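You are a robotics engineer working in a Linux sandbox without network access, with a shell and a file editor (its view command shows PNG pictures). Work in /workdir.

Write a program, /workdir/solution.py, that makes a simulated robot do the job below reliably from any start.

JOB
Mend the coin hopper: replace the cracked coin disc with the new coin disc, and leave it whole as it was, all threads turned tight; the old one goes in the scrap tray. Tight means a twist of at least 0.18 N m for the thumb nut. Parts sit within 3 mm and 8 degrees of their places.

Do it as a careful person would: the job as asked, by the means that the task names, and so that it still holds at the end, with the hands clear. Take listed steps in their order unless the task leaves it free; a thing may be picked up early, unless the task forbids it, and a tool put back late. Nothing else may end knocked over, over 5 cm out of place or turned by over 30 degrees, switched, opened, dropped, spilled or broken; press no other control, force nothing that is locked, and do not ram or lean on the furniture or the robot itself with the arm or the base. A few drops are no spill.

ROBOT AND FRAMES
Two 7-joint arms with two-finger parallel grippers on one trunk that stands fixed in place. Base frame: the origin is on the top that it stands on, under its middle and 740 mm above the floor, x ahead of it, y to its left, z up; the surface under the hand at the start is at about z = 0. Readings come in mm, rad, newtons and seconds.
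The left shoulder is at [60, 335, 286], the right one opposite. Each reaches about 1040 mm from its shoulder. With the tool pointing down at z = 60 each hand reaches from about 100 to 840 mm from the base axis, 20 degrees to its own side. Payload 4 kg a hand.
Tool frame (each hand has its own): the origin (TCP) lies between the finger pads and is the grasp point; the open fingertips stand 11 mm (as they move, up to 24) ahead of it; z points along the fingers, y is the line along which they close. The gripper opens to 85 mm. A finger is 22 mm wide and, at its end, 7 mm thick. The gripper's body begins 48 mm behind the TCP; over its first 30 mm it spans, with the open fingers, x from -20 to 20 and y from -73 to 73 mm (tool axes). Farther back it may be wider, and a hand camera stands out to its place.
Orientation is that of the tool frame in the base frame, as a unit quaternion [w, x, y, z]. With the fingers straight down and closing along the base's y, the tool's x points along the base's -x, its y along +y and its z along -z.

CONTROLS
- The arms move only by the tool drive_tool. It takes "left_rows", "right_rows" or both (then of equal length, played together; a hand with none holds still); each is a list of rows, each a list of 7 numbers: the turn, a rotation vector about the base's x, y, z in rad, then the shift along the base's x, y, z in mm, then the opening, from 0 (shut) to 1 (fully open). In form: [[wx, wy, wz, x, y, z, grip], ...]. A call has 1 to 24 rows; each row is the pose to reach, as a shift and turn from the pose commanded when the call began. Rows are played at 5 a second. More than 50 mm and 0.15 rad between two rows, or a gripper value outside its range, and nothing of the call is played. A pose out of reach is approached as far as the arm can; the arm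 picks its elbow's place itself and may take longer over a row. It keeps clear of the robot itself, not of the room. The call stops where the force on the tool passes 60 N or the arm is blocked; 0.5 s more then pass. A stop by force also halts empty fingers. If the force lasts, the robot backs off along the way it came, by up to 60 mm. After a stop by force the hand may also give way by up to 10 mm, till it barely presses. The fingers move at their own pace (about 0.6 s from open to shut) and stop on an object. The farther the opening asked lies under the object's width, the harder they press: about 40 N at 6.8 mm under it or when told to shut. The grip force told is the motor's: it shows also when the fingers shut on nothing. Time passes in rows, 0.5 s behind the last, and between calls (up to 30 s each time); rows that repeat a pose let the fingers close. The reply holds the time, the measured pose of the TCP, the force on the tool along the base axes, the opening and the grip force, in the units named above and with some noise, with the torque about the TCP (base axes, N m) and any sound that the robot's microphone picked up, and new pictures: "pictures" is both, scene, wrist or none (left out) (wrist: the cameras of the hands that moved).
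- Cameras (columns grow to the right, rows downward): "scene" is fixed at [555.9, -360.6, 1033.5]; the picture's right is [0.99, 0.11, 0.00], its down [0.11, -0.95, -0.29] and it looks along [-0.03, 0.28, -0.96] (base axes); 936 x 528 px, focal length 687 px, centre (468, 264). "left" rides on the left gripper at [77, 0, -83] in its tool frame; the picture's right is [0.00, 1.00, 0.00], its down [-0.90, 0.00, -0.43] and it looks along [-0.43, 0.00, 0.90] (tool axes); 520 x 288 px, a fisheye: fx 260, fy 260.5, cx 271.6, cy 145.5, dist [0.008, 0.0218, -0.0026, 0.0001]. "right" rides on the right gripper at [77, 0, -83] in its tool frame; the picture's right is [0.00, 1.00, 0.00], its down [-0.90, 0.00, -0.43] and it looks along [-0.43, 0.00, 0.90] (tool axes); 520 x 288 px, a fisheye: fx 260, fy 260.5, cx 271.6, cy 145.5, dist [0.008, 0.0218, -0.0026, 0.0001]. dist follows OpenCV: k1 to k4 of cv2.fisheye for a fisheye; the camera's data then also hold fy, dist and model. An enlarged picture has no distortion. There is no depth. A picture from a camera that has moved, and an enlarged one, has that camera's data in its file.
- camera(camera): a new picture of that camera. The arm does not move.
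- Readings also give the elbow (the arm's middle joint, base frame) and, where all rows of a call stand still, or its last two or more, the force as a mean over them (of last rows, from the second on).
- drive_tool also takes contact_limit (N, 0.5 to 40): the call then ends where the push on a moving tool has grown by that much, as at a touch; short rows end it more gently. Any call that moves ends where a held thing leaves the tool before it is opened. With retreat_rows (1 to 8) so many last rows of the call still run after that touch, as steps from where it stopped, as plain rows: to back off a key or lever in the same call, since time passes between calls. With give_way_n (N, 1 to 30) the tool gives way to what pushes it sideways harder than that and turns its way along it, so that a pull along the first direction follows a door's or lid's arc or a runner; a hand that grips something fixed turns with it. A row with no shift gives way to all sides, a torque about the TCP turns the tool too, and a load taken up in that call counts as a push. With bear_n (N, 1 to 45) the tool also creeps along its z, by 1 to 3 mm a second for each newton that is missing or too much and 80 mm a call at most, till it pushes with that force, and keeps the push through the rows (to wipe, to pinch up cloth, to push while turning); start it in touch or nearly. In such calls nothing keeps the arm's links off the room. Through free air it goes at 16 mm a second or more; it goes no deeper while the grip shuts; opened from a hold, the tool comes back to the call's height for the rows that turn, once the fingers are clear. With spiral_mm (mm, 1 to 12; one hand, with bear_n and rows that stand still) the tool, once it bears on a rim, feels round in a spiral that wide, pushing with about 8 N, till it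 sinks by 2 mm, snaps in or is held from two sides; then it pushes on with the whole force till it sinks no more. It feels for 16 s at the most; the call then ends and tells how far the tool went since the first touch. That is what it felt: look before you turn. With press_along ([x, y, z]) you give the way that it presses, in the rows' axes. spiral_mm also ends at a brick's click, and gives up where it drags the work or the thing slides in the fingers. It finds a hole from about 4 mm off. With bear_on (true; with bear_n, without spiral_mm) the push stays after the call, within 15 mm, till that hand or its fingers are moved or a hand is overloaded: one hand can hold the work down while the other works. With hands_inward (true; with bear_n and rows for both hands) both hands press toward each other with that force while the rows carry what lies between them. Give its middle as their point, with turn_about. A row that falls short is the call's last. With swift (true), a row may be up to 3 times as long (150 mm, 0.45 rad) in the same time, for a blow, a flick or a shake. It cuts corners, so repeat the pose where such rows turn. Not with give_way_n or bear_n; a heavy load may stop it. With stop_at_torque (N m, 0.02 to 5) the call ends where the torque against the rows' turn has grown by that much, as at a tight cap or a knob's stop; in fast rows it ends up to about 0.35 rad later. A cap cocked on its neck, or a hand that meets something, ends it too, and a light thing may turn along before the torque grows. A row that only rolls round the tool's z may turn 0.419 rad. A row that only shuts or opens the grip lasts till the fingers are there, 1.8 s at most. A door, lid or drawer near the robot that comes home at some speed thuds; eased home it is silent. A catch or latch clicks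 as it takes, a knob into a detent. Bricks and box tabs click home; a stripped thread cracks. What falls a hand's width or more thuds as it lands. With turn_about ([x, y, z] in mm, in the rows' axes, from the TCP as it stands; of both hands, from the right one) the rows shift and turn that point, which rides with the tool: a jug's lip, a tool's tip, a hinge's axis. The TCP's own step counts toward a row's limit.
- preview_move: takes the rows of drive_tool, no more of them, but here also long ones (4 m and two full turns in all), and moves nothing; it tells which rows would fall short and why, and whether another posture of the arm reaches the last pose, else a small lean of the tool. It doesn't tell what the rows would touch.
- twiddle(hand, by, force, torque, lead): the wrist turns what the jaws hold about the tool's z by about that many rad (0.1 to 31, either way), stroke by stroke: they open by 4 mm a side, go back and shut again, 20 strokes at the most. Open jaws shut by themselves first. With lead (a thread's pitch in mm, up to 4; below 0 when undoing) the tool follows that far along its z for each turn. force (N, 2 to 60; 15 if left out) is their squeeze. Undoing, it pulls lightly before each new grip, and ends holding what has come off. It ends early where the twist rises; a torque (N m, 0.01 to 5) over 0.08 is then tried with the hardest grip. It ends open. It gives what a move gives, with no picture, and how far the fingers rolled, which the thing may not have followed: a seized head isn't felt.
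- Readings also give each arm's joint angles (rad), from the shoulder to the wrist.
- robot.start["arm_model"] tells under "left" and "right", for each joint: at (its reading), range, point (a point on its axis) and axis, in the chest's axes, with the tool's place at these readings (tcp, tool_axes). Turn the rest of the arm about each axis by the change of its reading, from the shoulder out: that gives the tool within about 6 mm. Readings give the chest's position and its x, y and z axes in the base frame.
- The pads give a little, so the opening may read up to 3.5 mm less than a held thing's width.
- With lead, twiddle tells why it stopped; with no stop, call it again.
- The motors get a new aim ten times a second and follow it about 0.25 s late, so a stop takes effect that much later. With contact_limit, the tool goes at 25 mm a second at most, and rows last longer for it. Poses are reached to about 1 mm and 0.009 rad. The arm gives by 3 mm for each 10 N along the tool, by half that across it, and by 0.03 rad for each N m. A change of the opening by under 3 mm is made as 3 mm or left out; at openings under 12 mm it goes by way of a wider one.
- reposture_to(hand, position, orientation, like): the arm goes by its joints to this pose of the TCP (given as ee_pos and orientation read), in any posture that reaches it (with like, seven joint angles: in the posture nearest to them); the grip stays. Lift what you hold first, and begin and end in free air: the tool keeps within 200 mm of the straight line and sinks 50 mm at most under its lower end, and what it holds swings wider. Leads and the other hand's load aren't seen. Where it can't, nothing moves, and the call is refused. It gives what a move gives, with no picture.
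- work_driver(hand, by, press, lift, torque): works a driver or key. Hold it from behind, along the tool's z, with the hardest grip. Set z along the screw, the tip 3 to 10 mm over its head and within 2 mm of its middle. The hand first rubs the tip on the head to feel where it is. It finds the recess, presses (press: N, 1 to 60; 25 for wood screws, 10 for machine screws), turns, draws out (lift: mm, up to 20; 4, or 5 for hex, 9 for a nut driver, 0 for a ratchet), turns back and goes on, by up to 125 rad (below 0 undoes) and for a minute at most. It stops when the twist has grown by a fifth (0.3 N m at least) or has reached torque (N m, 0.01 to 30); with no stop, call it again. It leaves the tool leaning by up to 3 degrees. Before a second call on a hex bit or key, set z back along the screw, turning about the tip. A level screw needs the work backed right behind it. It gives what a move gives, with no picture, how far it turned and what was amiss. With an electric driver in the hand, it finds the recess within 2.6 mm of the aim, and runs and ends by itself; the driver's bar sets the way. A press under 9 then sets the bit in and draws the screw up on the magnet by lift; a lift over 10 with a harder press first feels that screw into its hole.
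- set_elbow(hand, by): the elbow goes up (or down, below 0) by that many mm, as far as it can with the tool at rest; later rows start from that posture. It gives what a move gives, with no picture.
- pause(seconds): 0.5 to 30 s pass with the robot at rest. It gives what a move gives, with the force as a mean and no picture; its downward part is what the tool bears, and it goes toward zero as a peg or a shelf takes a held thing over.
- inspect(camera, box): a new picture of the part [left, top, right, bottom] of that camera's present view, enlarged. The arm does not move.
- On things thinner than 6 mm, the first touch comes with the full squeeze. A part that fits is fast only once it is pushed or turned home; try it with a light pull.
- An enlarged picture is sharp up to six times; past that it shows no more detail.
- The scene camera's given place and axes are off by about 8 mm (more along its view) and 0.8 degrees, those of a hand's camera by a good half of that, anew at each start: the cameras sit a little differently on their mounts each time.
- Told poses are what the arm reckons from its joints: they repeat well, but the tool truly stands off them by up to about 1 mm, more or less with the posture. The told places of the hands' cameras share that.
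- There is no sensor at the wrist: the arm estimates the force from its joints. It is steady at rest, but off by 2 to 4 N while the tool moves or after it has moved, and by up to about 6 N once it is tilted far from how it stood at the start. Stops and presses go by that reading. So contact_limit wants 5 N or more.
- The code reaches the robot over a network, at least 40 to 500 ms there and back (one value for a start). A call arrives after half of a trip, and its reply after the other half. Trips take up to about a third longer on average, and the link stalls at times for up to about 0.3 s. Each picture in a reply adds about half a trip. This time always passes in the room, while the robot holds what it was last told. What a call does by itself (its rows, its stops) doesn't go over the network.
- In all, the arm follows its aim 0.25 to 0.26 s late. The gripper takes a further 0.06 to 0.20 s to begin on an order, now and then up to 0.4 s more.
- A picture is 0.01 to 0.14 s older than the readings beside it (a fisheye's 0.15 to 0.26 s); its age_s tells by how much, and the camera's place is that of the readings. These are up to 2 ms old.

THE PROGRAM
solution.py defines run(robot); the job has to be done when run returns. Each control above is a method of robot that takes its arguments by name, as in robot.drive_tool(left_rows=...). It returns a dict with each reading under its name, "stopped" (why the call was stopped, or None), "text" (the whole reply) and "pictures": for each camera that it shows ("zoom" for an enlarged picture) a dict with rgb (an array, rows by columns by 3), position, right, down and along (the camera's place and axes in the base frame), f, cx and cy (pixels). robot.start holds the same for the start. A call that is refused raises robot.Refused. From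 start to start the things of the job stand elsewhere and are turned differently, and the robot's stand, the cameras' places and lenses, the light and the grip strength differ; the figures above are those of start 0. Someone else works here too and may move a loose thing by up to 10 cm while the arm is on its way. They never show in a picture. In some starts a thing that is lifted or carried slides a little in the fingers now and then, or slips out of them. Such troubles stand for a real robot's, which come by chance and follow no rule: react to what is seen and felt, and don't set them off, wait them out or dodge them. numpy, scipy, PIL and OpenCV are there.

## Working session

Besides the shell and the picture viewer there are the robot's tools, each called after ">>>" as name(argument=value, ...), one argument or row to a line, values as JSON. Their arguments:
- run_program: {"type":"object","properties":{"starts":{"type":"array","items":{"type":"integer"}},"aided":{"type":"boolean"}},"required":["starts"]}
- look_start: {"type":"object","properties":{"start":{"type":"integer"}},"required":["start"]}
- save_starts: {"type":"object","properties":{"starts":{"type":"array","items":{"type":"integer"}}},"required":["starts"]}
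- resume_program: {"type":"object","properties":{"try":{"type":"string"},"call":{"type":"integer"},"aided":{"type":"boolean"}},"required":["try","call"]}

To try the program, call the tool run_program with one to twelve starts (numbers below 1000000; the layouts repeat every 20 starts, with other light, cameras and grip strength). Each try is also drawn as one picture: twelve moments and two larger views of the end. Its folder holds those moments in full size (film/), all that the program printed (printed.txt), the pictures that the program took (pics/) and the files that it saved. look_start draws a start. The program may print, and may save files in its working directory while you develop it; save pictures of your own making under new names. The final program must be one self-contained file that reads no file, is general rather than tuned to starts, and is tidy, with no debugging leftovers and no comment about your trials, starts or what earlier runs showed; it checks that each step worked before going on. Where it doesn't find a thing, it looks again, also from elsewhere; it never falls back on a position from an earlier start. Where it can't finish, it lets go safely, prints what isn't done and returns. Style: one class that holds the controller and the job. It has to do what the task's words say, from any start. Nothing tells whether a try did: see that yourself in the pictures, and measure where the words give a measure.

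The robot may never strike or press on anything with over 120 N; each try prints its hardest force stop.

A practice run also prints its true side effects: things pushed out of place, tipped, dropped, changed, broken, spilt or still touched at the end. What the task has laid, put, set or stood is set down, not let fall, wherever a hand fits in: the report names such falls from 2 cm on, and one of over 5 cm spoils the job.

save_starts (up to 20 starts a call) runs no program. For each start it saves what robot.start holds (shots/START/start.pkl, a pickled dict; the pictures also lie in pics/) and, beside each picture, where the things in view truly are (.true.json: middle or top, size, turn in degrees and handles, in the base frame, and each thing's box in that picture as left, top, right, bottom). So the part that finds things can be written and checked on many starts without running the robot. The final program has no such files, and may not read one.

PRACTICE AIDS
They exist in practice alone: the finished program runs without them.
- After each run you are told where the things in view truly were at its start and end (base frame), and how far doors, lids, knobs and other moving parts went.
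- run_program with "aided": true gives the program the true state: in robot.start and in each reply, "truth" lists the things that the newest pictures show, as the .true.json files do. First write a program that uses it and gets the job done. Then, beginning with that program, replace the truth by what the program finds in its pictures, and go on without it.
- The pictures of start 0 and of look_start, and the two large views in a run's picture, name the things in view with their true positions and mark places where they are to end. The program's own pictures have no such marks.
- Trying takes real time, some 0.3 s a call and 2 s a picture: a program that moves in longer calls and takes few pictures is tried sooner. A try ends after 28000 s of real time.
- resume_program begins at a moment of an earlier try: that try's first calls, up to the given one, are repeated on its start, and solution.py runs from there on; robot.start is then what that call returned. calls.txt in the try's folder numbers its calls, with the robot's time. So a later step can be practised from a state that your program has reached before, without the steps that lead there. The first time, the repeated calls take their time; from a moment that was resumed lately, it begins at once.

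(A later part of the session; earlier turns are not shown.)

```bash
cd /workdir && grep -n "Done" runs/014_start1/log.txt | head -20; awk '/Done: take off the second/{f=1} f{print} /Done: fit the bowl/{exit}' runs/014_start1/log.txt | cut -c1-230 | grep -v "follow" | head -150
```

```text
47:>>> Done: find the hopper.
78:>>> Done: calibrate the hand camera.
92:>>> Done: find the new disc and the tray.
154:>>> Done: take off the first thumb nut.
222:>>> Done: take off the second thumb nut.
245:>>> Done: take off the bowl.
269:>>> Done: take off the spindle cap.
296:>>> Done: take off the stirrer.
355:>>> Done: lay the cracked disc in the scrap tray.
380:>>> Done: fit the new coin disc.
405:>>> Done: fit the stirrer.
435:>>> Done: fit the spindle cap.
461:>>> Done: fit the bowl.
581:>>> Done: fit the first thumb nut.
672:>>> Done: fit the second thumb nut.
674:>>> Done: clear the hands.
>>> Done: take off the second thumb nut.
186 inspect {'camera': 'left', 'box': [252, 0, 429, 232]} measure/sight/zoom pic 40
   SIGHT bowl share 0.81/0.70 cpu 0.3 [400.  -20.1  54. ] -0.2 lean 0.0 err [ 0.  -0.1  0. ] yaw -0.2 tilt 0
187 374s l take/descend/slide 2  [400.4  29.  143.2] r0.73 l0.00 sw0.15 e [0.2 0.5 0.2] F [-0.2, 0.1, 0.4] Tz -0.01 w 21.9 g 0.1 
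188 376s l take/descend/slide 6 {'contact_limit': 8} [399.9  28.4 114.6] r0.73 l0.00 sw0.15 e [-0.3 -0.1 -0.4] F [-0.2, -1.1, 0.6] Tz 0.03 w 21.9 g 0.0 
189 377s l take_off/take/set_jaws 1  [400.   28.4 114.8] r0.73 l0.00 sw0.15 e [0.1 0.  0.2] F [0.1, -1.2, 0.8] Tz 0.08 w 4.9 g 38.4 
190 379s l take/lift_off/slide 5  [400.2  28.5 132.7] r0.73 l0.01 sw0.15 e [ 0.2  0.1 -0.1] F [0.1, -0.2, -1.3] Tz -0.06 w 4.9 g 38.3 
191 380s l take/lift_off/slide 3  [400.1  27.9 174.7] r0.74 l0.00 sw0.15 e [ 0.1 -0.5  0.9] F [0.2, -0.8, -0.1] Tz -0.14 w 4.9 g 38.6 
192 inspect {'camera': 'left', 'box': [249, 0, 473, 278]} lift_off/check_hold/zoom pic 41
   HOLD bowl share 0.76/0.61 [-0.  48.3 61. ] lean 0.4 err [ 0.2 -0.4 -0.3] yaw 0.0 tilt 0
196 inspect {'camera': 'left', 'box': [252, 0, 472, 278]} set_down/check_hold/zoom pic 42
   HOLD bowl share 0.80/0.62 [-0.1 48.4 61.2] lean 0.3 err [-0.7  0.3 -0. ] yaw 0.3 tilt 0
197 386s l set_aside/set_down/slide 2 {'contact_limit': 9} [ 193.  -104.5   70. ] r0.51 l0.01 sw0.02 e [-0.3  0.3 -0.2] F [0.1, -0.1, -1.2] Tz -0.01 w 4.9 g 38.1 
198 388s l set_aside/set_down/slide 4 {'contact_limit': 6} [ 193.5 -105.    60.8] r0.51 l0.00 sw0.02 e [ 0.2 -0.2  3.6] F [-0.6, 0.2, 1.5] Tz 0.03 w 4.9 g 38.4 STOP stopped in row 4 (left hand): the force on the tool changed by as
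199 389s l set_down/release/set_jaws 1  [ 193.4 -104.9   60.7] r0.51 l0.00 sw0.02 e [-0.1  0.1 -0.1] F [-0.8, 0.1, 0.5] Tz 0.01 w 21.9 g 0.1 
200 390s l set_down/release/slide 5  [ 193.6 -104.9  105.9] r0.51 l0.00 sw0.02 e [0.2 0.  0.2] F [-1.5, 0.0, 0.3] Tz 0.01 w 21.9 g 0.1 
201 inspect {'camera': 'left', 'box': [250, 0, 436, 234]} measure/sight/zoom pic 43
   SIGHT bowl share 0.76/0.70 cpu 0.7 [ 159.9 -139.2   -0. ] -44.6 lean 0.0 err [-0.1 -0.2 -0. ] yaw -0.6 tilt 0
>>> Done: take off the bowl.
203 inspect {'camera': 'left', 'box': [242, 116, 299, 177]} measure/sight/zoom pic 44
   SIGHT spindle cap share 0.97/0.80 cpu 0.2 [399.9 -20.2  80. ] -0.1 lean 0.0 err [-0.1 -0.2  0.5] yaw 0.0 tilt 0
204 395s l take/descend/slide 2  [400.2 -20.4 135.9] r0.02 l0.00 sw0.01 e [ 0.3 -0.2  0.9] F [-0.3, -0.4, 0.1] Tz -0.06 w 34.8 g 0.0 
205 397s l take/descend/slide 6 {'contact_limit': 8} [399.4 -20.4 106.3] r0.02 l0.00 sw0.01 e [-0.5 -0.2 -0.7] F [-1.0, -0.5, 0.2] Tz 0.04 w 34.8 g 0.1 
206 398s l descend/settle/slide 3  [400.7 -20.  106.7] r0.02 l0.00 sw0.01 e [ 0.8  0.2 -0.3] F [-0.9, -1.1, -0.5] Tz 0.05 w 34.8 g 0.0 
207 399s l descend/settle/slide 3  [399.3 -20.6 108.2] r0.02 l0.00 sw0.01 e [-0.6 -0.4  1.2] F [-0.8, -1.2, -0.2] Tz 0.2 w 34.8 g 0.1 
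208 400s l descend/settle/slide 3  [400.2 -20.  106.4] r0.02 l0.00 sw0.01 e [ 0.3  0.2 -0.6] F [-1.5, -1.4, 0.3] Tz 0.12 w 34.8 g 0.1 
209 401s l take_off/take/set_jaws 1  [399.8 -19.9 106.1] r0.02 l0.00 sw0.01 e [-0.4  0.1 -0.3] F [-1.8, -1.2, -0.4] Tz 0.15 w 21.6 g 40.6 
210 403s l take/lift_off/slide 5  [400.  -19.9 124.8] r0.02 l0.00 sw0.02 e [0.2 0.  0.7] F [-0.5, -0.7, -2.6] Tz -0.05 w 21.6 g 40.8  heard: pop
211 404s l take/lift_off/slide 1  [400.  -19.6 131.9] r0.02 l0.00 sw0.03 e [ 0.2  0.3 -0.2] F [-1.1, -0.4, -1.7] Tz 0.0 w 21.6 g 40.8 
212 inspect {'camera': 'left', 'box': [233, 148, 307, 227]} lift_off/check_hold/zoom pic 45
   HOLD spindle cap share 1.00/0.71 [-0.1  0.1 27.1] lean 0.4 err [-0.1  0.4 -0.7] yaw 0.0 tilt 0
215 inspect {'camera': 'left', 'box': [231, 145, 308, 226]} set_down/check_hold/zoom pic 46
   HOLD spindle cap share 0.99/0.71 [-0.   0.1 27. ] lean 0.2 err [ 0.1  0.3 -1. ] yaw 0.0 tilt 0
216 408s l set_aside/set_down/slide 2 {'contact_limit': 9} [370.5 129.8  35.9] r-0.60 l0.01 sw-0.03 e [ 0.1 -0.1 -0.1] F [-0.9, -0.1, 0.7] Tz -0.04 w 21.6 g 40.5 
217 410s l set_aside/set_down/slide 4 {'contact_limit': 6} [369.9 130.2  26.6] r-0.60 l0.00 sw-0.04 e [-0.5  0.3  3.6] F [-1.4, -0.3, 0.9] Tz -0.03 w 21.6 g 41.0 STOP stopped in row 4 (left hand): the force on the tool changed by 
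218 411s l set_down/release/set_jaws 1  [369.9 130.2  26.5] r-0.60 l0.00 sw-0.04 e [ 0.   0.  -0.1] F [-1.2, -0.3, 0.5] Tz -0.04 w 34.8 g 0.1 
219 412s l set_down/release/slide 5  [370.4 130.2  71.6] r-0.60 l0.00 sw-0.04 e [0.5 0.  0.1] F [-0.7, -0.5, -1.1] Tz -0.01 w 34.8 g 0.1 
220 inspect {'camera': 'left', 'box': [233, 108, 308, 185]} measure/sight/zoom pic 47
   SIGHT spindle cap share 0.95/0.80 cpu 0.2 [370.4 130.    0. ] -23.0 lean 0.0 err [ 0.4  0.  -0.5] yaw -0.0 tilt 0
>>> Done: take off the spindle cap.
226 inspect {'camera': 'left', 'box': [238, 87, 303, 200]} measure/sight/zoom pic 48
   SIGHT stirrer share 0.89/0.84 cpu 0.2 [400.  -19.9  65. ] -0.2 lean 0.0 err [-0.   0.1  0. ] yaw -0.2 tilt 0
227 421s l take/descend/slide 2  [399.9 -20.2 120.3] r0.81 l0.00 sw0.10 e [-0.1 -0.3  0.3] F [0.2, -0.3, 1.3] Tz 0.07 w 34.8 g 0.1 
228 422s l take/descend/slide 6 {'contact_limit': 8} [400.  -19.7  91.7] r0.80 l0.01 sw0.10 e [ 0.   0.2 -0.3] F [-0.6, 0.7, 0.0] Tz 0.03 w 34.8 g 0.0 
229 424s l take_off/take/set_jaws 1  [400.  -19.6  92. ] r0.80 l0.01 sw0.10 e [0.  0.1 0.3] F [-0.6, 0.8, 0.3] Tz 0.04 w 24.0 g 40.7 
230 425s l take/lift_off/slide 5  [400.1 -19.8 110.3] r0.80 l0.01 sw0.10 e [ 0.1 -0.2  0.3] F [0.2, -0.3, -1.1] Tz -0.06 w 24.0 g 40.9 
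231 426s l take/lift_off/slide 2  [400.2 -19.9 132.8] r0.80 l0.00 sw0.10 e [ 0.2 -0.3 -0.2] F [0.2, -0.3, -0.9] Tz -0.03 w 24.0 g 41.0 
232 inspect {'camera': 'left', 'box': [229, 113, 312, 248]} lift_off/check_hold/zoom pic 49
   HOLD stirrer share 0.90/0.79 [-0.9  0.1 28.2] lean 0.7 err [-0.5 -0.  -1.4] yaw -0.2 tilt 0
236 inspect {'camera': 'left', 'box': [231, 116, 310, 247]} set_down/check_hold/zoom pic 50
   HOLD stirrer share 0.94/0.79 [-0.8  0.1 28.1] lean 0.2 err [-0.1 -0.2 -1.3] yaw 0.2 tilt 1
237 432s l set_aside/set_down/slide 2 {'contact_limit': 9} [190.1  10.5  37.1] r0.61 l0.01 sw-0.02 e [-0.4  0.1  0. ] F [-0.2, -0.2, 0.1] Tz 0.04 w 24.0 g 40.6 
238 434s l set_aside/set_down/slide 4 {'contact_limit': 6} [190.    9.7  26.8] r0.60 l0.02 sw-0.02 e [-0.5 -0.7  2.7] F [-0.8, 0.1, 4.5] Tz 0.04 w 24.0 g 40.5 
239 435s l set_aside/set_down/slide 2 {'contact_limit': 9} [190.1   9.5  26.7] r0.60 l0.02 sw-0.02 e [-0.4 -0.9  6.6] F [0.2, -0.6, 0.8] Tz -0.07 w 24.0 g 40.8 STOP stopped in row 2 (left hand): the force on the tool changed by as
240 436s l set_down/release/set_jaws 1  [190.1   9.6  26.7] r0.60 l0.02 sw-0.02 e [0.  0.1 0. ] F [0.0, -0.8, -0.1] Tz -0.03 w 35.6 g 0.1 
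241 438s l set_down/release/slide 5  [190.2   9.6  72.1] r0.60 l0.02 sw-0.02 e [0.1 0.  0.4] F [0.2, -0.9, -1.4] Tz -0.09 w 35.6 g 0.1 
242 inspect {'camera': 'left', 'box': [233, 84, 307, 205]} measure/sight/zoom pic 51
   SIGHT stirrer share 0.86/0.84 cpu 0.3 [190.3   9.4   0. ] -33.4 lean 0.0 err [ 0.3 -0.6  0. ] yaw -0.4 tilt 0
>>> Done: take off the stirrer.
246 inspect {'camera': 'left', 'box': [202, 87, 339, 220]} measure/sight/zoom pic 52
   SIGHT cracked coin disc share 0.81/0.72 cpu 0.2 [399.9 -20.1  46. ] -0.2 lean 0.0 err [-0.1 -0.1 -0.5] yaw -0.2 tilt 0
247 443s l take/descend/slide 2  [397.3 -17.9 107.6] r0.02 l0.21 sw-0.04 e [-0.5  0.   0.3] F [0.4, 0.0, -1.0] Tz 0.06 w 35.6 g 0.0 
248 445s l take/descend/slide 6 {'contact_limit': 8} [397.8 -18.   79.4] r0.02 l0.21 sw-0.04 e [ 0.  -0.1  0.1] F [0.8, -1.2, 0.6] Tz 0.04 w 35.6 g 0.1 
249 446s l scrap_old_disc/take/set_jaws 1  [397.8 -18.   79.6] r0.02 l0.21 sw-0.05 e [0.  0.  0.2] F [0.3, -1.5, 1.3] Tz 0.05 w 24.0 g 41.0 
250 448s l take/lift_off/slide 5  [398.3 -17.8  97.1] r0.02 l0.21 sw-0.05 e [ 0.5  0.2 -0.5] F [-0.4, -0.4, -0.4] Tz 0.09 w 24.0 g 39.9 
251 449s l take/lift_off/slide 4  [397.5 -18.3 139.9] r0.02 l0.21 sw-0.04 e [-0.3 -0.3  0.3] F [0.7, 0.1, 0.3] Tz -0.07 w 24.0 g 40.7 
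252 inspect {'camera': 'left', 'box': [181, 89, 358, 255]} lift_off/check_hold/zoom pic 53
   HOLD cracked coin disc share 0.88/0.53 [-4.1  0.  33.7] lean 0.5 err [-0.4 -0.4 -0.4] yaw -0.1 tilt 0
256 inspect {'camera': 'left', 'box': [122, 0, 437, 287]} measure/sight/zoom pic 54
   SIGHT scrap tray share 0.86/0.33 cpu 0.3 [721.8 -43.4   0. ] -25.9 lean 0.0 err [-2.2  0.6 -0.5] yaw 0.1 tilt 0
257 inspect {'camera': 'left', 'box': [180, 86, 360, 257]} set_down/check_hold/zoom pic 55
   HOLD cracked coin disc share 0.92/0.53 [-4.2 -0.  33.7] lean 0.3 err [-0.2 -0.1 -0.4] yaw -0.4 tilt 0
258 457s l scrap_old_disc/set_down/slide 4 {'contact_limit': 9} [711.5 -39.7  46.8] r0.33 l0.21 sw0.06 e [-0.2 -0.6 -0.1] F [-0.4, -2.0, 0.3] Tz 0.04 w 24.0 g 41.0 
259 458s l scrap_old_disc/set_down/slide 4 {'contact_limit': 6} [712.5 -39.2  37.3] r0.33 l0.21 sw0.07 e [ 0.8 -0.1  3.4] F [0.0, -1.2, 4.1] Tz 0.16 w 24.0 g 40.9 
260 459s l scrap_old_disc/set_down/slide 2 {'contact_limit': 9} [713.  -39.5  37. ] r0.34 l0.22 sw0.06 e [ 1.3 -0.4  7.1] F [-0.8, 0.0, 11.6] Tz 0.15 w 24.0 g 40.9 
>>> Trouble: the cracked coin disc doesn't come to rest where it should.
261 460s l _run_code/recover/slide 4  [711.  -38.7  86.5] r0.33 l0.21 sw0.06 e [ -2.    0.8 -10.5] F [-0.8, 0.9, -0.1] Tz -0.08 w 24.0 g 41.0 
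264 inspect {'camera': 'left', 'box': [180, 86, 359, 256]} set_down/check_hold/zoom pic 56
   HOLD cracked coin disc share 0.93/0.53 [-4.2 -0.  33.7] lean 0.7 err [-0.1 -0.2 -0.1] yaw -0.6 tilt 1
265 466s l set_aside/set_down/slide 2 {'contact_limit': 9} [ 278.8 -286.5   42.1] r-0.01 l0.21 sw-0.11 e [ 0.2  0.2 -0.7] F [0.1, -1.4, 0.8] Tz 0.1 w 24.0 g 41.3 
266 468s l set_aside/set_down/slide 4 {'contact_limit': 6} [ 279.  -287.6   33.2] r0.00 l0.23 sw-0.11 e [ 0.4 -0.9  3.4] F [-0.7, -0.1, 3.0] Tz 0.13 w 24.0 g 41.2 
267 469s l set_aside/set_down/slide 2 {'contact_limit': 9} [ 279.2 -287.9   33. ] r0.00 l0.23 sw-0.11 e [ 0.6 -1.2  7.2] F [0.1, -0.5, 0.7] Tz -0.01 w 24.0 g 40.9 STOP stopped in row 2 (left hand): the force on the tool changed by
268 470s l set_down/release/set_jaws 1  [ 278.4 -287.3   32.9] r0.00 l0.23 sw-0.11 e [-0.8  0.6 -0.1] F [0.3, -0.7, -0.1] Tz 0.05 w 35.6 g 0.0 
269 472s l set_down/release/slide 5  [ 278.9 -286.9   78.7] r0.00 l0.23 sw-0.12 e [0.5 0.4 0.8] F [0.3, 1.6, -1.4] Tz -0.07 w 35.6 g 0.0 
270 inspect {'camera': 'left', 'box': [192, 77, 345, 226]} measure/sight/zoom pic 57
   SIGHT cracked coin disc share 0.85/0.72 cpu 0.4 [ 279.2 -290.5   -0. ] -25.5 lean 0.0 err [ 0.2 -0.5 -0.5] yaw -0.5 tilt 0
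272 inspect {'camera': 'left', 'box': [186, 69, 354, 233]} measure/sight/zoom pic 58
   SIGHT cracked coin disc share 0.78/0.72 cpu 0.4 [ 279.2 -290.4   -0. ] -25.5 lean 0.0 err [ 0.2 -0.4 -0.5] yaw -0.5 tilt 0
273 475s l take/descend/slide 2  [ 277.7 -287.4   60.3] r0.00 l0.21 sw-0.10 e [-0.5  0.2 -1. ] F [-0.5, 0.5, 0.4] Tz 0.1 w 35.6 g 0.0 
274 477s l take/descend/slide 6 {'contact_limit': 8} [ 278.4 -287.8   34.2] r0.00 l0.20 sw-0.11 e [ 0.2 -0.2  0.9] F [1.2, 1.4, 1.2] Tz 0.06 w 35.6 g 0.0 
275 478s l descend/settle/slide 3  [ 278.4 -287.9   32.8] r0.00 l0.21 sw-0.11 e [ 0.2 -0.3 -0.5] F [1.3, 1.5, 0.7] Tz 0.03 w 35.6 g 0.0 
276 479s l descend/settle/slide 3  [ 277.8 -287.3   33.8] r0.00 l0.22 sw-0.11 e [-0.4  0.3  0.5] F [1.3, 1.2, 0.2] Tz 0.02 w 35.6 g 0.0 
277 480s l descend/settle/slide 3  [ 278.4 -287.9   32.8] r0.00 l0.20 sw-0.10 e [ 0.2 -0.3 -0.5] F [0.3, 1.4, 0.6] Tz -0.02 w 35.6 g 0.0 
278 481s l scrap_old_disc/take/set_jaws 1  [ 278.3 -287.9   32.8] r0.00 l0.20 sw-0.11 e [-0.1  0.   0. ] F [0.3, 1.4, 0.7] Tz -0.03 w 24.0 g 41.3 
279 482s l scrap_old_disc/take/slide 2  [ 278.1 -287.2   58. ] r0.00 l0.20 sw-0.11 e [-0.2  0.7  0.2] F [0.4, 0.3, -0.5] Tz 0.02 w 24.0 g 40.8 
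283 inspect {'camera': 'left', 'box': [116, 0, 418, 284]} measure/sight/zoom pic 59
   SIGHT scrap tray share 1.00/0.30 cpu 0.3 [724.3 -43.7   0. ] -25.8 lean 0.0 err [ 0.3  0.3 -0.5] yaw 0.2 tilt 0
284 inspect {'camera': 'left', 'box': [181, 88, 360, 257]} set_down/check_hold/zoom pic 60
   HOLD cracked coin disc share 0.89/0.53 [-4.3  0.1 33.3] lean 0.1 err [ 0.1  0.  -1.1] yaw -0.0 tilt 0
285 492s l scrap_old_disc/set_down/slide 3 {'contact_limit': 9} [714.8 -39.2  47.8] r-0.02 l0.21 sw-0.04 e [-0.2 -0.5  1.3] F [0.0, 0.1, -0.8] Tz 0.06 w 24.0 g 40.8 
286 494s l scrap_old_disc/set_down/slide 4 {'contact_limit': 6} [715.4 -38.5  36.8] r-0.02 l0.21 sw-0.03 e [0.4 0.2 3.3] F [-0.8, 0.0, 0.3] Tz 0.06 w 24.0 g 41.2 STOP stopped in row 4 (left hand): the force on the tool changed by 
287 495s l set_down/release/set_jaws 1  [714.6 -39.3  36.7] r-0.01 l0.21 sw-0.04 e [-0.8 -0.8 -0.1] F [-0.4, 0.2, -0.3] Tz 0.13 w 35.6 g 0.0 
288 497s l set_down/release/slide 5  [714.4 -38.7  82. ] r-0.01 l0.21 sw-0.04 e [-0.2  0.6  0.3] F [-1.0, -0.5, 0.5] Tz -0.06 w 35.6 g 0.0 
289 inspect {'camera': 'left', 'box': [194, 78, 345, 225]} measure/sight/zoom pic 61
   SIGHT cracked coin disc share 0.87/0.73 cpu 0.4 [717.5 -40.2   4. ] 14.4 lean 0.0 err [ 0.5 -0.2 -0.5] yaw -0.6 tilt 0
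>>> Done: lay the cracked disc in the scrap tray.
291 inspect {'camera': 'left', 'box': [181, 49, 357, 213]} measure/sight/zoom pic 62
   SIGHT new coin disc share 0.90/0.79 cpu 0.4 [567.3  57.7  -0. ] 39.7 lean 0.0 err [ 0.3 -0.3 -0.5] yaw -0.3 tilt 0
292 502s l take/descend/slide 2  [567.4  57.4  58.9] r0.67 l0.01 sw0.09 e [ 0.1 -0.3 -0.6] F [-0.4, 0.0, 0.2] Tz 0.0 w 35.6 g 0.1 
293 503s l take/descend/slide 6 {'contact_limit': 8} [566.9  58.1  31.9] r0.67 l0.01 sw0.09 e [-0.4  0.4  0.4] F [0.0, -0.3, 0.2] Tz -0.06 w 35.6 g 0.1 
294 504s l descend/settle/slide 3  [567.8  57.2  32.1] r0.67 l0.01 sw0.09 e [ 0.5 -0.5  0.6] F [0.0, -0.5, -0.5] Tz 0.03 w 35.6 g 0.0 
295 506s l descend/settle/slide 3  [567.2  57.9  31.2] r0.68 l0.00 sw0.09 e [-0.1  0.2 -0.3] F [0.3, -0.2, -0.4] Tz 0.02 w 35.6 g 0.0 
296 507s l put_on/take/set_jaws 1  [567.   57.8  31.3] r0.68 l0.00 sw0.09 e [-0.2 -0.1  0.1] F [-0.3, -0.3, -0.7] Tz 0.08 w 24.3 g 40.9 
297 508s l put_on/take/slide 2  [567.1  57.8  55.9] r0.68 l0.00 sw0.09 e [ 0.1  0.  -0.4] F [-0.1, -0.9, -1.0] Tz 0.03 w 24.3 g 41.1 
301 inspect {'camera': 'left', 'box': [179, 82, 363, 246]} slide_on/check_hold/zoom pic 63
   HOLD new coin disc share 0.90/0.52 [-0.9  0.1 31.9] lean 0.4 err [ 0.1 -0.2 -1.1] yaw -0.1 tilt 0
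302 513s l enter/settle/slide 3  [400.9 -20.  128.2] r0.29 l0.00 sw-0.04 e [0.  0.4 0.3] F [-0.5, -0.5, 0.5] Tz -0.02 w 24.3 g 40.6 
303 514s l enter/settle/slide 3  [401.  -20.5 127.2] r0.29 l0.01 sw-0.04 e [ 0.1 -0.1 -0.7] F [-0.5, 0.0, 0.6] Tz 0.06 w 24.3 g 40.8 
304 516s l enter/settle/slide 3  [401.3 -20.6 128.3] r0.29 l0.01 sw-0.04 e [ 0.4 -0.2  0.4] F [-0.4, -0.1, -0.4] Tz -0.03 w 24.3 g 41.1 
305 517s l enter/settle/slide 3  [401.2 -20.6 128. ] r0.29 l0.00 sw-0.04 e [ 0.3 -0.2  0.1] F [-1.4, -0.7, 0.0] Tz -0.06 w 24.3 g 40.8 
306 518s l enter/settle/slide 3  [401.1 -20.5 127.9] r0.29 l0.00 sw-0.04 e [ 0.2 -0.1 -0. ] F [-1.4, -0.8, -0.1] Tz -0.06 w 24.3 g 40.9 
307 521s l slide_on/enter/slide 14 {'contact_limit': 7} [400.6 -20.7  77.3] r0.29 l0.01 sw-0.05 e [-0.3 -0.3  2.4] F [-0.2, 0.2, 5.2] Tz 0.05 w 24.3 g 41.4 
308 523s l slide_on/release/set_jaws 1  [400.5 -20.5  77.1] r0.29 l0.01 sw-0.05 e [-0.1  0.2 -0.2] F [0.6, 0.0, 0.1] Tz 0.04 w 35.9 g 0.0 
309 524s l slide_on/release/slide 5  [400.1 -20.4 119.7] r0.29 l0.01 sw-0.05 e [-0.4  0.1 -2.4] F [-0.4, -2.1, -0.6] Tz -0.2 w 35.9 g 0.1 
310 inspect {'camera': 'left', 'box': [197, 68, 343, 204]} measure/sight/zoom pic 64
   SIGHT new coin disc share 0.87/0.78 cpu 0.2 [399.8 -20.2  45. ] -0.3 lean 0.3 err [-0.1 -0.3 -1.5] yaw -0.3 tilt 0
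>>> Done: fit the new coin disc.
313 inspect {'camera': 'left', 'box': [226, 73, 316, 208]} measure/sight/zoom pic 65
   SIGHT stirrer share 0.88/0.84 cpu 0.3 [190.4   9.3   0. ] -33.4 lean 0.0 err [ 0.4 -0.7  0. ] yaw -0.4 tilt 0
314 530s l take/descend/slide 2  [190.5   9.6  55.2] r0.60 l0.00 sw-0.05 e [0.1 0.3 0.2] F [0.1, -0.5, 0.2] Tz 0.08 w 35.9 g 0.1 
315 531s l take/descend/slide 6 {'contact_limit': 8} [189.9   9.1  27.2] r0.61 l0.00 sw-0.05 e [-0.5 -0.2  0.2] F [-0.4, -0.8, 1.5] Tz 0.07 w 35.9 g 0.1 
316 532s l put_on/take/set_jaws 1  [190.8   8.5  27.3] r0.61 l0.00 sw-0.05 e [ 0.9 -0.6  0.1] F [0.0, -0.7, 1.6] Tz 0.04 w 24.0 g 40.5 
317 534s l put_on/take/slide 2  [189.9   8.8  52.5] r0.61 l0.01 sw-0.05 e [-0.9  0.3  0.2] F [0.9, -1.1, -0.5] Tz 0.1 w 24.0 g 41.1 
321 inspect {'camera': 'left', 'box': [228, 115, 310, 248]} slide_on/check_hold/zoom pic 66
   HOLD stirrer share 0.93/0.79 [-1.7  0.1 28.3] lean 0.5 err [-0.4 -0.4 -0.6] yaw 0.1 tilt 0
322 539s l enter/settle/slide 3  [402.1 -19.5 124.9] r0.80 l0.01 sw0.03 e [0.7 0.3 0.5] F [-1.0, 0.2, -0.3] Tz 0.06 w 24.0 g 40.6 
323 540s l enter/settle/slide 3  [401.3 -20.4 124.2] r0.81 l0.01 sw0.03 e [-0.1 -0.6 -0.2] F [-0.5, -1.4, -0.5] Tz -0.07 w 24.0 g 41.0 
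324 542s l enter/settle/slide 3  [401.3 -20.3 124.3] r0.81 l0.02 sw0.03 e [-0.1 -0.5 -0.1] F [-0.3, -1.3, -0.8] Tz 0.09 w 24.0 g 40.6 
325 543s l enter/settle/slide 3  [402.2 -19.4 124.1] r0.80 l0.01 sw0.03 e [ 0.8  0.4 -0.3] F [-0.4, -1.3, -0.8] Tz 0.07 w 24.0 g 40.2 
326 544s l enter/settle/slide 3  [400.8 -19.5 125.2] r0.81 l0.02 sw0.03 e [-0.6  0.3  0.8] F [0.0, -1.5, 0.2] Tz 0.01 w 24.0 g 41.1 
327 545s l enter/settle/slide 3  [401.4 -19.9 123.3] r0.80 l0.01 sw0.03 e [ 0.  -0.1 -1.1] F [-0.4, -1.2, 0.1] Tz 0.04 w 24.0 g 39.6 
328 548s l slide_on/enter/slide 9 {'contact_limit': 7} [401.5 -19.8  92.6] r0.81 l0.01 sw0.03 e [0.1 0.  2.2] F [-1.4, -0.6, 2.9] Tz 0.19 w 24.0 g 40.5 
329 549s l slide_on/release/set_jaws 1  [401.2 -19.8  90.9] r0.81 l0.01 sw0.03 e [-0.3  0.  -1.7] F [-0.8, -0.6, 0.4] Tz 0.05 w 35.6 g 0.1 
330 550s l slide_on/release/slide 5  [401.6 -19.6 136.2] r0.81 l0.01 sw0.03 e [0.4 0.2 0.3] F [0.3, -0.2, -0.7] Tz -0.05 w 35.6 g 0.0 
331 inspect {'camera': 'left', 'box': [238, 91, 303, 203]} measure/sight/zoom pic 67
   SIGHT stirrer share 0.95/0.84 cpu 0.3 [400.3 -19.8  64.2] 0.1 lean 0.4 err [ 0.4  0.2 -0.8] yaw 0.1 tilt 0
>>> Done: fit the stirrer.
336 inspect {'camera': 'left', 'box': [222, 100, 315, 192]} measure/sight/zoom pic 68
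   SIGHT spindle cap share 0.99/0.80 cpu 0.2 [370.1 130.   -0. ] -23.0 lean 0.0 err [ 0.1 -0.  -0.5] yaw -0.0 tilt 0
337 557s l take/descend/slide 2  [369.9 130.1  54.8] r-0.60 l0.00 sw-0.12 e [-0.2  0.1 -0.2] F [-0.6, -0.9, -0.4] Tz -0.08 w 35.6 g 0.0 
```

```bash
cd /workdir && sed -n 405,582p runs/014_start1/log.txt | cut -c1-200 | grep -v "follow" | grep -v "swing_back" | sed 's/_run_code\///' | head -110; cat runs/014_start1/printed.txt | tail -30 | cut -c1-300
```

```text
>>> Done: fit the stirrer.
336 inspect {'camera': 'left', 'box': [222, 100, 315, 192]} measure/sight/zoom pic 68
   SIGHT spindle cap share 0.99/0.80 cpu 0.2 [370.1 130.   -0. ] -23.0 lean 0.0 err [ 0.1 -0.  -0.5] yaw -0.0 tilt 0
337 557s l take/descend/slide 2  [369.9 130.1  54.8] r-0.60 l0.00 sw-0.12 e [-0.2  0.1 -0.2] F [-0.6, -0.9, -0.4] Tz -0.08 w 35.6 g 0.0 
338 559s l take/descend/slide 6 {'contact_limit': 8} [370.3 130.5  27. ] r-0.61 l0.00 sw-0.11 e [0.2 0.5 0. ] F [-0.1, -0.5, 0.3] Tz 0.11 w 35.6 g 0.0 
339 560s l put_on/take/set_jaws 1  [370.3 130.4  26.9] r-0.61 l0.00 sw-0.11 e [ 0.  -0.1 -0.1] F [-0.2, -0.3, 0.3] Tz 0.11 w 21.6 g 40.6 
340 561s l put_on/take/slide 2  [369.9 130.1  51.8] r-0.61 l0.00 sw-0.12 e [-0.4 -0.3 -0.1] F [0.5, -1.1, 0.3] Tz -0.02 w 21.6 g 41.0 
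343 inspect {'camera': 'left', 'box': [234, 147, 307, 225]} slide_on/check_hold/zoom pic 69
   HOLD spindle cap share 0.99/0.71 [-0.   0.1 27.6] lean 0.3 err [ 0.1  0.1 -0.7] yaw 0.0 tilt 0
344 565s l enter/settle/slide 3  [399.7 -19.8 123.9] r0.02 l0.01 sw-0.09 e [-0.2  0.4  0.3] F [-0.2, -1.4, 0.6] Tz 0.0 w 21.6 g 40.3 
345 566s l enter/settle/slide 3  [400.4 -20.4 124.1] r0.02 l0.00 sw-0.09 e [ 0.5 -0.2  0.5] F [-0.2, -1.5, 0.3] Tz -0.03 w 21.6 g 41.0 
346 568s l enter/settle/slide 3  [399.8 -20.  123.7] r0.02 l0.01 sw-0.08 e [-0.1  0.2  0.1] F [-0.3, -2.1, -0.2] Tz 0.06 w 21.6 g 41.0 
347 569s l enter/settle/slide 3  [400.  -20.  123.5] r0.01 l0.00 sw-0.09 e [ 0.1  0.2 -0.1] F [-0.8, -2.1, 0.0] Tz 0.07 w 21.6 g 41.0 
348 570s l enter/settle/slide 3  [399.8 -20.1 123.6] r0.02 l0.01 sw-0.08 e [-0.1  0.1 -0. ] F [-1.1, -1.7, 1.2] Tz 0.06 w 21.6 g 41.0 
349 571s l enter/settle/slide 3  [399.7 -20.3 123.5] r0.02 l0.00 sw-0.09 e [-0.2 -0.1 -0.1] F [-1.0, -1.5, 1.0] Tz 0.08 w 21.6 g 40.9 
350 573s l slide_on/enter/slide 5 {'contact_limit': 7} [399.9 -20.3 114. ] r0.02 l0.00 sw-0.09 e [-0.  -0.1  9.4] F [-2.0, -0.6, -0.1] Tz -0.12 w 21.6 g 40.6 STOP stopped in row 5 (left hand): the for
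351 574s l slide_on/enter/slide 3 {'contact_limit': 12} [400.  -20.6 114. ] r0.02 l0.01 sw-0.09 e [ 0.1 -0.4  9.4] F [-1.0, -0.9, -0.6] Tz 0.02 w 21.6 g 41.0 STOP stopped in row 3 (left hand): the for
352 582s l put_on/slide_on/enter 2 {'bear_n': 10, 'spiral_mm': 4, 'press_along': [0, 0, -1]} [399.  -19.2 108. ] r0.01 l0.03 sw-0.08 e [-1.   1.4 -6. ] F [-0.5, -0.4, -0.1] Tz -0.03 w 21.6 g 40.4 STOP
353 584s l slide_on/snap_home/slide 5 {'contact_limit': 15} [399.4 -19.6 108. ] r0.01 l0.01 sw-0.09 e [-0.5  0.6  8.6] F [-0.4, 0.0, 0.5] Tz 0.05 w 21.6 g 40.7 STOP stopped in row 5 (left hand): the f
354 586s l slide_on/snap_home/slide 7 {'contact_limit': 27} [400.1 -20.1 106.3] r0.02 l0.01 sw-0.09 e [ 0.2  0.1 11.1] F [-3.9, 5.0, 21.1] Tz 0.09 w 21.6 g 40.9  heard: snap
355 588s l slide_on/release/set_jaws 1  [399.9 -20.  106.2] r0.02 l0.01 sw-0.08 e [-0.2  0.1 -0.1] F [-0.5, 0.3, -1.2] Tz 0.05 w 35.6 g 0.1 
356 589s l slide_on/release/slide 5  [399.5 -20.4 140.1] r0.01 l0.00 sw-0.09 e [ -0.4  -0.4 -11.1] F [-0.1, -1.0, -1.3] Tz -0.09 w 35.6 g 0.0 
357 inspect {'camera': 'left', 'box': [239, 123, 299, 187]} measure/sight/zoom pic 70
   SIGHT spindle cap share 0.97/0.80 cpu 0.2 [399.9 -20.   79.1] -0.1 lean 0.1 err [-0.1  0.  -0.4] yaw 0.0 tilt 0
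>>> Done: fit the spindle cap.
360 inspect {'camera': 'left', 'box': [242, 0, 441, 239]} measure/sight/zoom pic 71
   SIGHT bowl share 0.73/0.71 cpu 0.8 [ 159.9 -139.2   -0. ] -44.8 lean 0.0 err [-0.1 -0.2 -0. ] yaw -0.8 tilt 0
361 594s l take/descend/slide 2  [ 194.3 -104.4   89. ] r0.49 l0.00 sw-0.10 e [0.1 0.3 0. ] F [-0.1, -0.6, 0.1] Tz 0.0 w 21.6 g 0.1 
362 596s l take/descend/slide 6 {'contact_limit': 8} [ 194.7 -105.2   60.7] r0.49 l0.00 sw-0.10 e [ 0.5 -0.5 -0.3] F [0.1, 0.4, -0.8] Tz -0.05 w 21.6 g 0.1 
363 597s l descend/settle/slide 3  [ 193.9 -104.6   61.1] r0.50 l0.00 sw-0.09 e [-0.3  0.1  0.1] F [-0.1, 0.0, -0.8] Tz 0.02 w 21.6 g 0.0 
364 598s l put_on/take/set_jaws 1  [ 193.9 -104.6   61.1] r0.50 l0.00 sw-0.09 e [0. 0. 0.] F [0.0, -0.1, -0.6] Tz 0.03 w 4.9 g 38.5 
365 599s l put_on/take/slide 2  [ 194.3 -104.8   86.5] r0.50 l0.00 sw-0.09 e [ 0.4 -0.2  0.4] F [-0.8, -0.2, -1.6] Tz -0.01 w 4.9 g 38.4 
369 inspect {'camera': 'left', 'box': [249, 0, 472, 278]} slide_on/check_hold/zoom pic 72
   HOLD bowl share 0.74/0.62 [-0.2 48.3 61.4] lean 0.2 err [-0.1  0.2 -0.7] yaw 0.3 tilt 0
370 606s l enter/settle/slide 3  [400.4  28.  164.5] r0.72 l0.01 sw0.02 e [ 0.1 -0.1  0.1] F [-0.2, -0.5, -1.4] Tz 0.21 w 4.9 g 38.1 
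371 607s l enter/settle/slide 3  [400.3  28.  164.3] r0.73 l0.01 sw0.03 e [-0.  -0.1 -0.1] F [-0.2, 0.3, -1.3] Tz 0.2 w 4.9 g 38.2 
372 608s l enter/settle/slide 3  [400.1  28.6 164.4] r0.73 l0.00 sw0.02 e [-0.2  0.5 -0. ] F [0.2, 0.2, -1.0] Tz 0.2 w 4.9 g 38.4 
373 610s l enter/settle/slide 5  [400.3  27.5 135.5] r0.73 l0.00 sw0.02 e [-0.  -0.6  0.1] F [0.2, -0.8, -0.9] Tz -0.05 w 4.9 g 38.1 
374 611s l enter/settle/slide 3  [399.9  28.1 135.1] r0.73 l0.00 sw0.03 e [-0.4 -0.  -0.3] F [0.6, -0.9, -0.8] Tz -0.01 w 4.9 g 37.9 
375 612s l enter/settle/slide 3  [400.6  28.8 135.4] r0.73 l0.01 sw0.02 e [ 0.3  0.7 -0. ] F [0.2, -1.1, -1.0] Tz 0.0 w 4.9 g 38.3 
376 614s l slide_on/enter/slide 6 {'contact_limit': 7} [400.7  27.4 114.9] r0.73 l0.00 sw0.02 e [ 0.4 -0.7  2.5] F [-1.8, 0.8, 3.4] Tz 0.07 w 4.9 g 38.3 
377 615s l slide_on/release/set_jaws 1  [400.3  27.7 112. ] r0.73 l0.00 sw0.02 e [-0.4  0.3 -2.9] F [-1.0, -0.2, -0.5] Tz 0.1 w 21.9 g 0.1 
378 616s l slide_on/release/slide 5  [400.5  27.7 157.6] r0.73 l0.00 sw0.02 e [0.2 0.  0.6] F [0.7, -0.8, 0.3] Tz -0.05 w 21.9 g 0.0 
379 inspect {'camera': 'left', 'box': [252, 0, 431, 233]} measure/sight/zoom pic 73
   SIGHT bowl share 0.80/0.70 cpu 0.4 [400.4 -20.4  53.8] -0.3 lean 0.2 err [-0.6  0.5 -0.2] yaw -0.3 tilt 0
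>>> Done: fit the bowl.
382 inspect {'camera': 'left', 'box': [223, 103, 316, 187]} measure/sight/zoom pic 74
   SIGHT first thumb nut share 0.97/1.00 cpu 0.1 [ 400.5 -171.2    0. ] -56.1 lean 0.0 err [ 0.5 -0.2 -0.5] yaw -0.0 tilt 0
383 622s l take/descend/slide 2  [ 400.3 -171.7   62. ] r0.00 l0.00 sw-0.13 e [-0.2 -0.5  0.5] F [-0.9, 0.3, 0.2] Tz -0.06 w 34.8 g 0.1 
384 623s l take/descend/slide 6 {'contact_limit': 8} [ 400.2 -170.5   32.7] r0.00 l0.00 sw-0.13 e [-0.3  0.7 -0.8] F [-0.9, 0.0, 0.0] Tz 0.03 w 34.8 g 0.0 
385 624s l descend/settle/slide 3  [ 401.  -171.4   33.8] r-0.00 l0.00 sw-0.13 e [ 0.5 -0.2  0.3] F [-0.6, -0.4, 0.2] Tz 0.12 w 34.8 g 0.1 
386 626s l descend/settle/slide 3  [ 400.4 -171.1   34.2] r0.00 l0.00 sw-0.13 e [-0.1  0.1  0.7] F [0.1, -0.4, -0.3] Tz 0.03 w 34.8 g 0.1 
387 627s l descend/settle/slide 3  [ 400.8 -172.    33.4] r0.00 l0.00 sw-0.14 e [ 0.3 -0.8 -0.1] F [-1.5, 0.3, 0.9] Tz -0.05 w 34.8 g 0.0 
388 628s l put_on/take/set_jaws 1  [ 400.9 -171.9   33.4] r0.00 l0.00 sw-0.14 e [0.1 0.1 0. ] F [-1.5, 0.3, 1.1] Tz -0.07 w 26.5 g 40.4 
389 629s l put_on/take/slide 2  [ 400.3 -171.1   57.8] r0.00 l0.00 sw-0.14 e [-0.6  0.8 -0.6] F [-0.6, -0.5, -0.9] Tz 0.06 w 26.5 g 41.2 
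393 635s l put_on/start_nut/stroke 6  [487.9 -20.6 121.1] r1.60 l0.01 sw0.84 e [-0.6 -0.4 -0.3] F [-1.5, -0.8, -1.2] Tz 0.04 w 26.5 g 41.3 
394 inspect {'camera': 'left', 'box': [230, 155, 310, 223]} start_nut/check_hold/zoom pic 75
   HOLD first thumb nut share 0.99/0.93 [-1.4  0.1 34.2] lean 0.8 err [ 0.2 -1.  -0.6] yaw -0.0 tilt 1
395 637s l enter/settle/slide 4  [489.  -18.3 108.4] r1.60 l0.01 sw0.84 e [0.4 0.3 0.2] F [-1.1, -2.0, -1.5] Tz -0.03 w 26.5 g 41.4 
396 638s l enter/settle/slide 3  [489.  -18.3 108.5] r1.60 l0.01 sw0.84 e [0.4 0.3 0.3] F [-1.2, -2.0, -1.5] Tz -0.03 w 26.5 g 40.4 
397 639s l enter/settle/slide 3  [488.2 -19.1 108.2] r1.60 l0.01 sw0.84 e [-0.4 -0.5 -0. ] F [-1.5, -1.6, -1.3] Tz 0.04 w 26.5 g 40.5 
398 640s l enter/settle/slide 3  [489.1 -18.4 108. ] r1.60 l0.01 sw0.84 e [ 0.5  0.2 -0.2] F [-1.6, -1.6, -1.1] Tz 0.01 w 26.5 g 40.2 
399 641s l enter/settle/slide 3  [488.  -18.2 108.6] r1.60 l0.00 sw0.84 e [-0.6  0.4  0.4] F [-1.7, -2.0, -0.9] Tz 0.06 w 26.5 g 40.6 
400 642s l enter/settle/slide 3  [488.6 -18.9 108.3] r1.60 l0.01 sw0.84 e [-0.  -0.3  0.1] F [-1.2, -1.5, -1.2] Tz 0.09 w 26.5 g 41.2 
401 644s l start_nut/enter/slide 4 {'contact_limit': 7} [488.8 -19.1  97.4] r1.60 l0.00 sw0.83 e [ 0.2 -0.5  2.2] F [-1.4, -1.3, 4.0] Tz 0.13 w 26.5 g 40.8 
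402 647s l put_on/start_nut/stroke 10  [487.3 -20.7  97.1] r-1.60 l0.01 sw-1.04 e [-1.5 -1.6  1.2] F [-5.5, -0.6, 6.4] Tz -0.03 w 26.5 g 40.6 
403 648s l start_nut/holds_fast/slide 3 {'contact_limit': 9} [487.4 -20.7  97.1] r-1.60 l0.01 sw-1.03 e [ 0.1  0.  -7. ] F [-2.5, -4.2, -5.8] Tz -0.03 w 26.5 g 40.8 
404 650s l put_on/start_nut/slide 4 {'contact_limit': 7} [487.4 -20.7  97.1] r-1.60 l0.01 sw-1.03 e [ 0.  0. 10.] F [-2.6, -1.9, 0.0] Tz -0.03 w 26.5 g 41.7 STOP stopped in row 4 (left hand): the forc
405 653s l put_on/start_nut/stroke 10  [488.6 -19.1  97.6] r1.60 l0.01 sw0.85 e [1.2 1.6 0.5] F [-0.6, -0.4, -0.2] Tz 0.12 w 26.5 g 40.7 
406 656s l put_on/start_nut/stroke 10  [487.3 -20.7  96.8] r-1.61 l0.01 sw-1.03 e [-1.3 -1.6  0.7] F [-5.7, -1.3, 0.4] Tz 0.11 w 26.5 g 41.4 
407 657s l start_nut/holds_fast/slide 3 {'contact_limit': 9} [487.4 -20.6  96.8] r-1.61 l0.01 sw-1.03 e [ 0.1  0.1 -7. ] F [-3.5, -0.4, -0.9] Tz 0.13 w 26.5 g 40.8 STOP stopped in row 3 (left hand): t
408 658s l start_nut/holds_fast/slide 1  [487.4 -20.7  96.8] r-1.60 l0.01 sw-1.02 e [0.1 0.  0. ] F [-3.7, -1.0, -0.9] Tz 0.01 w 26.5 g 41.0 
411 667s l put_on/tighten/stroke 10  [487.6 -20.4  96.6] r-1.60 l0.01 sw-0.82 e [-0.1 -1.2  0.2] F [1.8, -1.7, -0.7] Tz 0.01 w 26.5 g 17.5 
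413 674s l put_on/tighten/stroke 10  [487.9 -20.3  96.5] r-1.59 l0.01 sw-1.13 e [ 0.3 -0.7  0.1] F [0.7, -2.6, -0.2] Tz 0.02 w 26.5 g 19.9 
415 680s l put_on/tighten/stroke 10  [488.1 -20.1  96. ] r-1.60 l0.01 sw-1.13 e [ 0.7 -0.7  0.3] F [0.9, -2.0, -0.3] Tz -0.01 w 26.5 g 19.7 
420 691s l put_on/tighten/stroke 10  [488.4 -20.1  95.2] r-1.60 l0.00 sw-1.13 e [ 1.4 -0.5  0.2] F [1.6, -2.1, 0.3] Tz 0.0 w 26.5 g 20.2 
422 698s l put_on/tighten/stroke 10  [488.7 -19.7  94.6] r-1.60 l0.00 sw-0.95 e [ 1.3  0.6 -0.1] F [2.3, -2.2, -0.5] Tz -0.01 w 26.5 g 20.0 
424 705s l put_on/tighten/stroke 10  [488.4 -19.8  94.2] r-1.60 l0.00 sw-0.95 e [1.1 0.1 0. ] F [2.2, -0.3, 1.0] Tz 0.06 w 26.5 g 20.4 
427 714s l put_on/tighten/stroke 10  [488.3 -20.   94.2] r-1.61 l0.00 sw-0.74 e [ 0.8 -0.1  0.5] F [-1.2, -0.4, -0.4] Tz 0.05 w 26.5 g 20.3 
429 720s l put_on/tighten/stroke 10  [488.4 -20.   93.9] r-1.60 l0.00 sw-1.16 e [ 0.5 -0.2  0.2] F [-0.4, -0.4, -0.3] Tz -0.07 w 26.7 g 20.3 
433 730s l put_on/tighten/stroke 10  [488.1 -20.1  92.6] r-1.60 l0.01 sw-0.98 e [ 0.2 -0.1 -0.1] F [-2.0, 1.0, -1.0] Tz 0.12 w 26.5 g 19.7 
434 731s l put_on/tighten/twist_borne pause {'seconds': 0.8} [488.1 -20.1  92.6] r-1.60 l0.01 sw-0.98 e  F [-1.1, 1.2, -1.1] Tz 0.14 w 26.5 g 19.5 
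435 733s l tighten/twist_borne/set_jaws 1  [488.  -20.1  92.6] r-1.60 l0.01 sw-0.98 e [-0.1  0.   0. ] F [-0.8, 1.2, -1.1] Tz 0.14 w 35.1 g 0.0 
436 734s l put_on/tighten/twist_borne pause {'seconds': 0.6} [488.  -20.1  92.6] r-1.60 l0.01 sw-0.98 e  F [-0.8, 1.2, -1.0] Tz 0.14 w 35.1 g 0.0 
   TWIST 0.0
439 742s l put_on/tighten/stroke 10  [488.  -20.1  92.5] r-1.60 l0.01 sw-0.73 e [ 0.1 -0.2  0. ] F [-0.3, -4.5, -0.1] Tz 0.06 w 26.5 g 19.7 
440 744s l put_on/tighten/twist_borne pause {'seconds': 0.8} [488.  -20.1  92.5] r-1.60 l0.01 sw-0.73 e  F [-0.1, -4.6, -0.2] Tz 0.06 w 26.5 g 19.9 
441 745s l tighten/twist_borne/set_jaws 1  [488.  -19.6  92.6] r-1.60 l0.00 sw-0.72 e [0.  0.5 0.1] F [-0.8, -1.5, -0.9] Tz 0.06 w 35.1 g 0.1 
442 746s l put_on/tighten/twist_borne pause {'seconds': 0.6} [488.  -19.7  92.5] r-1.60 l0.00 sw-0.72 e  F [-0.8, -1.4, -0.8] Tz 0.06 w 35.1 g 0.1 
   TWIST 0.0
444 752s l put_on/tighten/stroke 10  [487.8 -20.1  91.7] r-1.61 l0.01 sw-0.73 e [ 0.2 -0.5  0. ] F [-0.9, -4.4, -2.2] Tz 0.08 w 26.5 g 19.9 
445 754s l put_on/tighten/twist_borne pause {'seconds': 0.8} [487.8 -20.1  91.7] r-1.61 l0.01 sw-0.73 e  F [-0.8, -4.3, -2.2] Tz 0.07 w 26.5 g 20.0 
446 755s l tighten/twist_borne/set_jaws 1  [488.1 -19.9  91.5] r-1.61 l0.01 sw-0.73 e [ 0.3  0.2 -0.2] F [-0.6, -0.9, -1.9] Tz -0.02 w 35.1 g 0.1 
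447 756s l put_on/tighten/twist_borne pause {'seconds': 0.6} [488.1 -19.9  91.5] r-1.61 l0.01 sw-0.73 e  F [-0.5, -0.8, -1.9] Tz -0.02 w 35.1 g 0.1 
   TWIST 0.09
449 763s l put_on/tighten/stroke 10  [489.6 -18.6  92.6] r-1.60 l0.01 sw-1.12 e [1.6 0.9 1.5] F [0.1, 2.1, 1.5] Tz 0.08 w 28.1 g 20.8 
450 765s l put_on/tighten/twist_borne pause {'seconds': 0.8} [489.6 -18.6  92.6] r-1.60 l0.00 sw-1.11 e  F [0.5, 2.5, 1.3] Tz -0.04 w 28.1 g 21.1 
451 766s l tighten/twist_borne/set_jaws 1  [487.4 -19.4  91.6] r-1.59 l0.00 sw-1.11 e [-2.2 -0.8 -1. ] F [0.6, -0.5, -0.1] Tz -0.01 w 35.1 g 0.1 
452 767s l put_on/tighten/twist_borne pause {'seconds': 0.6} [487.5 -19.4  91.7] r-1.59 l0.00 sw-1.11 e  F [0.6, -0.5, -0.1] Tz -0.01 w 35.1 g 0.0 
   TWIST -0.03
454 773s l put_on/tighten/stroke 10  [489.3 -18.7  92.2] r-1.60 l0.01 sw-1.11 e [1.5 1.3 1.7] F [1.0, 2.6, 2.6] Tz -0.01 w 28.1 g 21.3 
455 775s l put_on/tighten/twist_borne pause {'seconds': 0.8} [489.3 -18.8  92.2] r-1.60 l0.01 sw-1.11 e  F [1.8, 3.2, 3.0] Tz -0.1 w 28.1 g 21.2 
456 776s l tighten/twist_borne/set_jaws 1  [487.7 -18.9  91.1] r-1.60 l0.01 sw-1.12 e [-1.6 -0.1 -1.1] F [1.1, 0.5, 0.2] Tz -0.07 w 35.1 g 0.0 
457 777s l put_on/tighten/twist_borne pause {'seconds': 0.6} [487.6 -18.9  91. ] r-1.60 l0.01 sw-1.12 e  F [1.1, 0.6, 0.2] Tz -0.07 w 35.1 g 0.1 
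   TWIST -0.03
459 784s l put_on/tighten/stroke 10  [489.2 -18.8  91.6] r-1.60 l0.01 sw-0.94 e [1.5 1.1 1.1] F [-0.8, 1.0, 1.9] Tz -0.16 w 28.1 g 20.2 
460 786s l put_on/tighten/twist_borne pause {'seconds': 0.8} [489.2 -18.8  91.6] r-1.60 l0.01 sw-0.94 e  F [0.6, 1.5, 2.1] Tz -0.17 w 28.1 g 19.9 
461 786s l tighten/twist_borne/set_jaws 1  [487.6 -19.1  90.2] r-1.61 l0.01 sw-0.94 e [-1.6 -0.3 -1.4] F [0.6, -0.9, -0.2] Tz -0.08 w 35.1 g 0.1 
462 788s l put_on/tighten/twist_borne pause {'seconds': 0.6} [487.7 -19.1  90.5] r-1.61 l0.01 sw-0.94 e  F [0.6, -0.8, -0.2] Tz -0.08 w 35.1 g 0.0 
   TWIST -0.09
Trouble: the cracked coin disc doesn't come to rest where it should.
The hopper is mended.
t 980 calls 568 pics 79 cpu 74 main left
```

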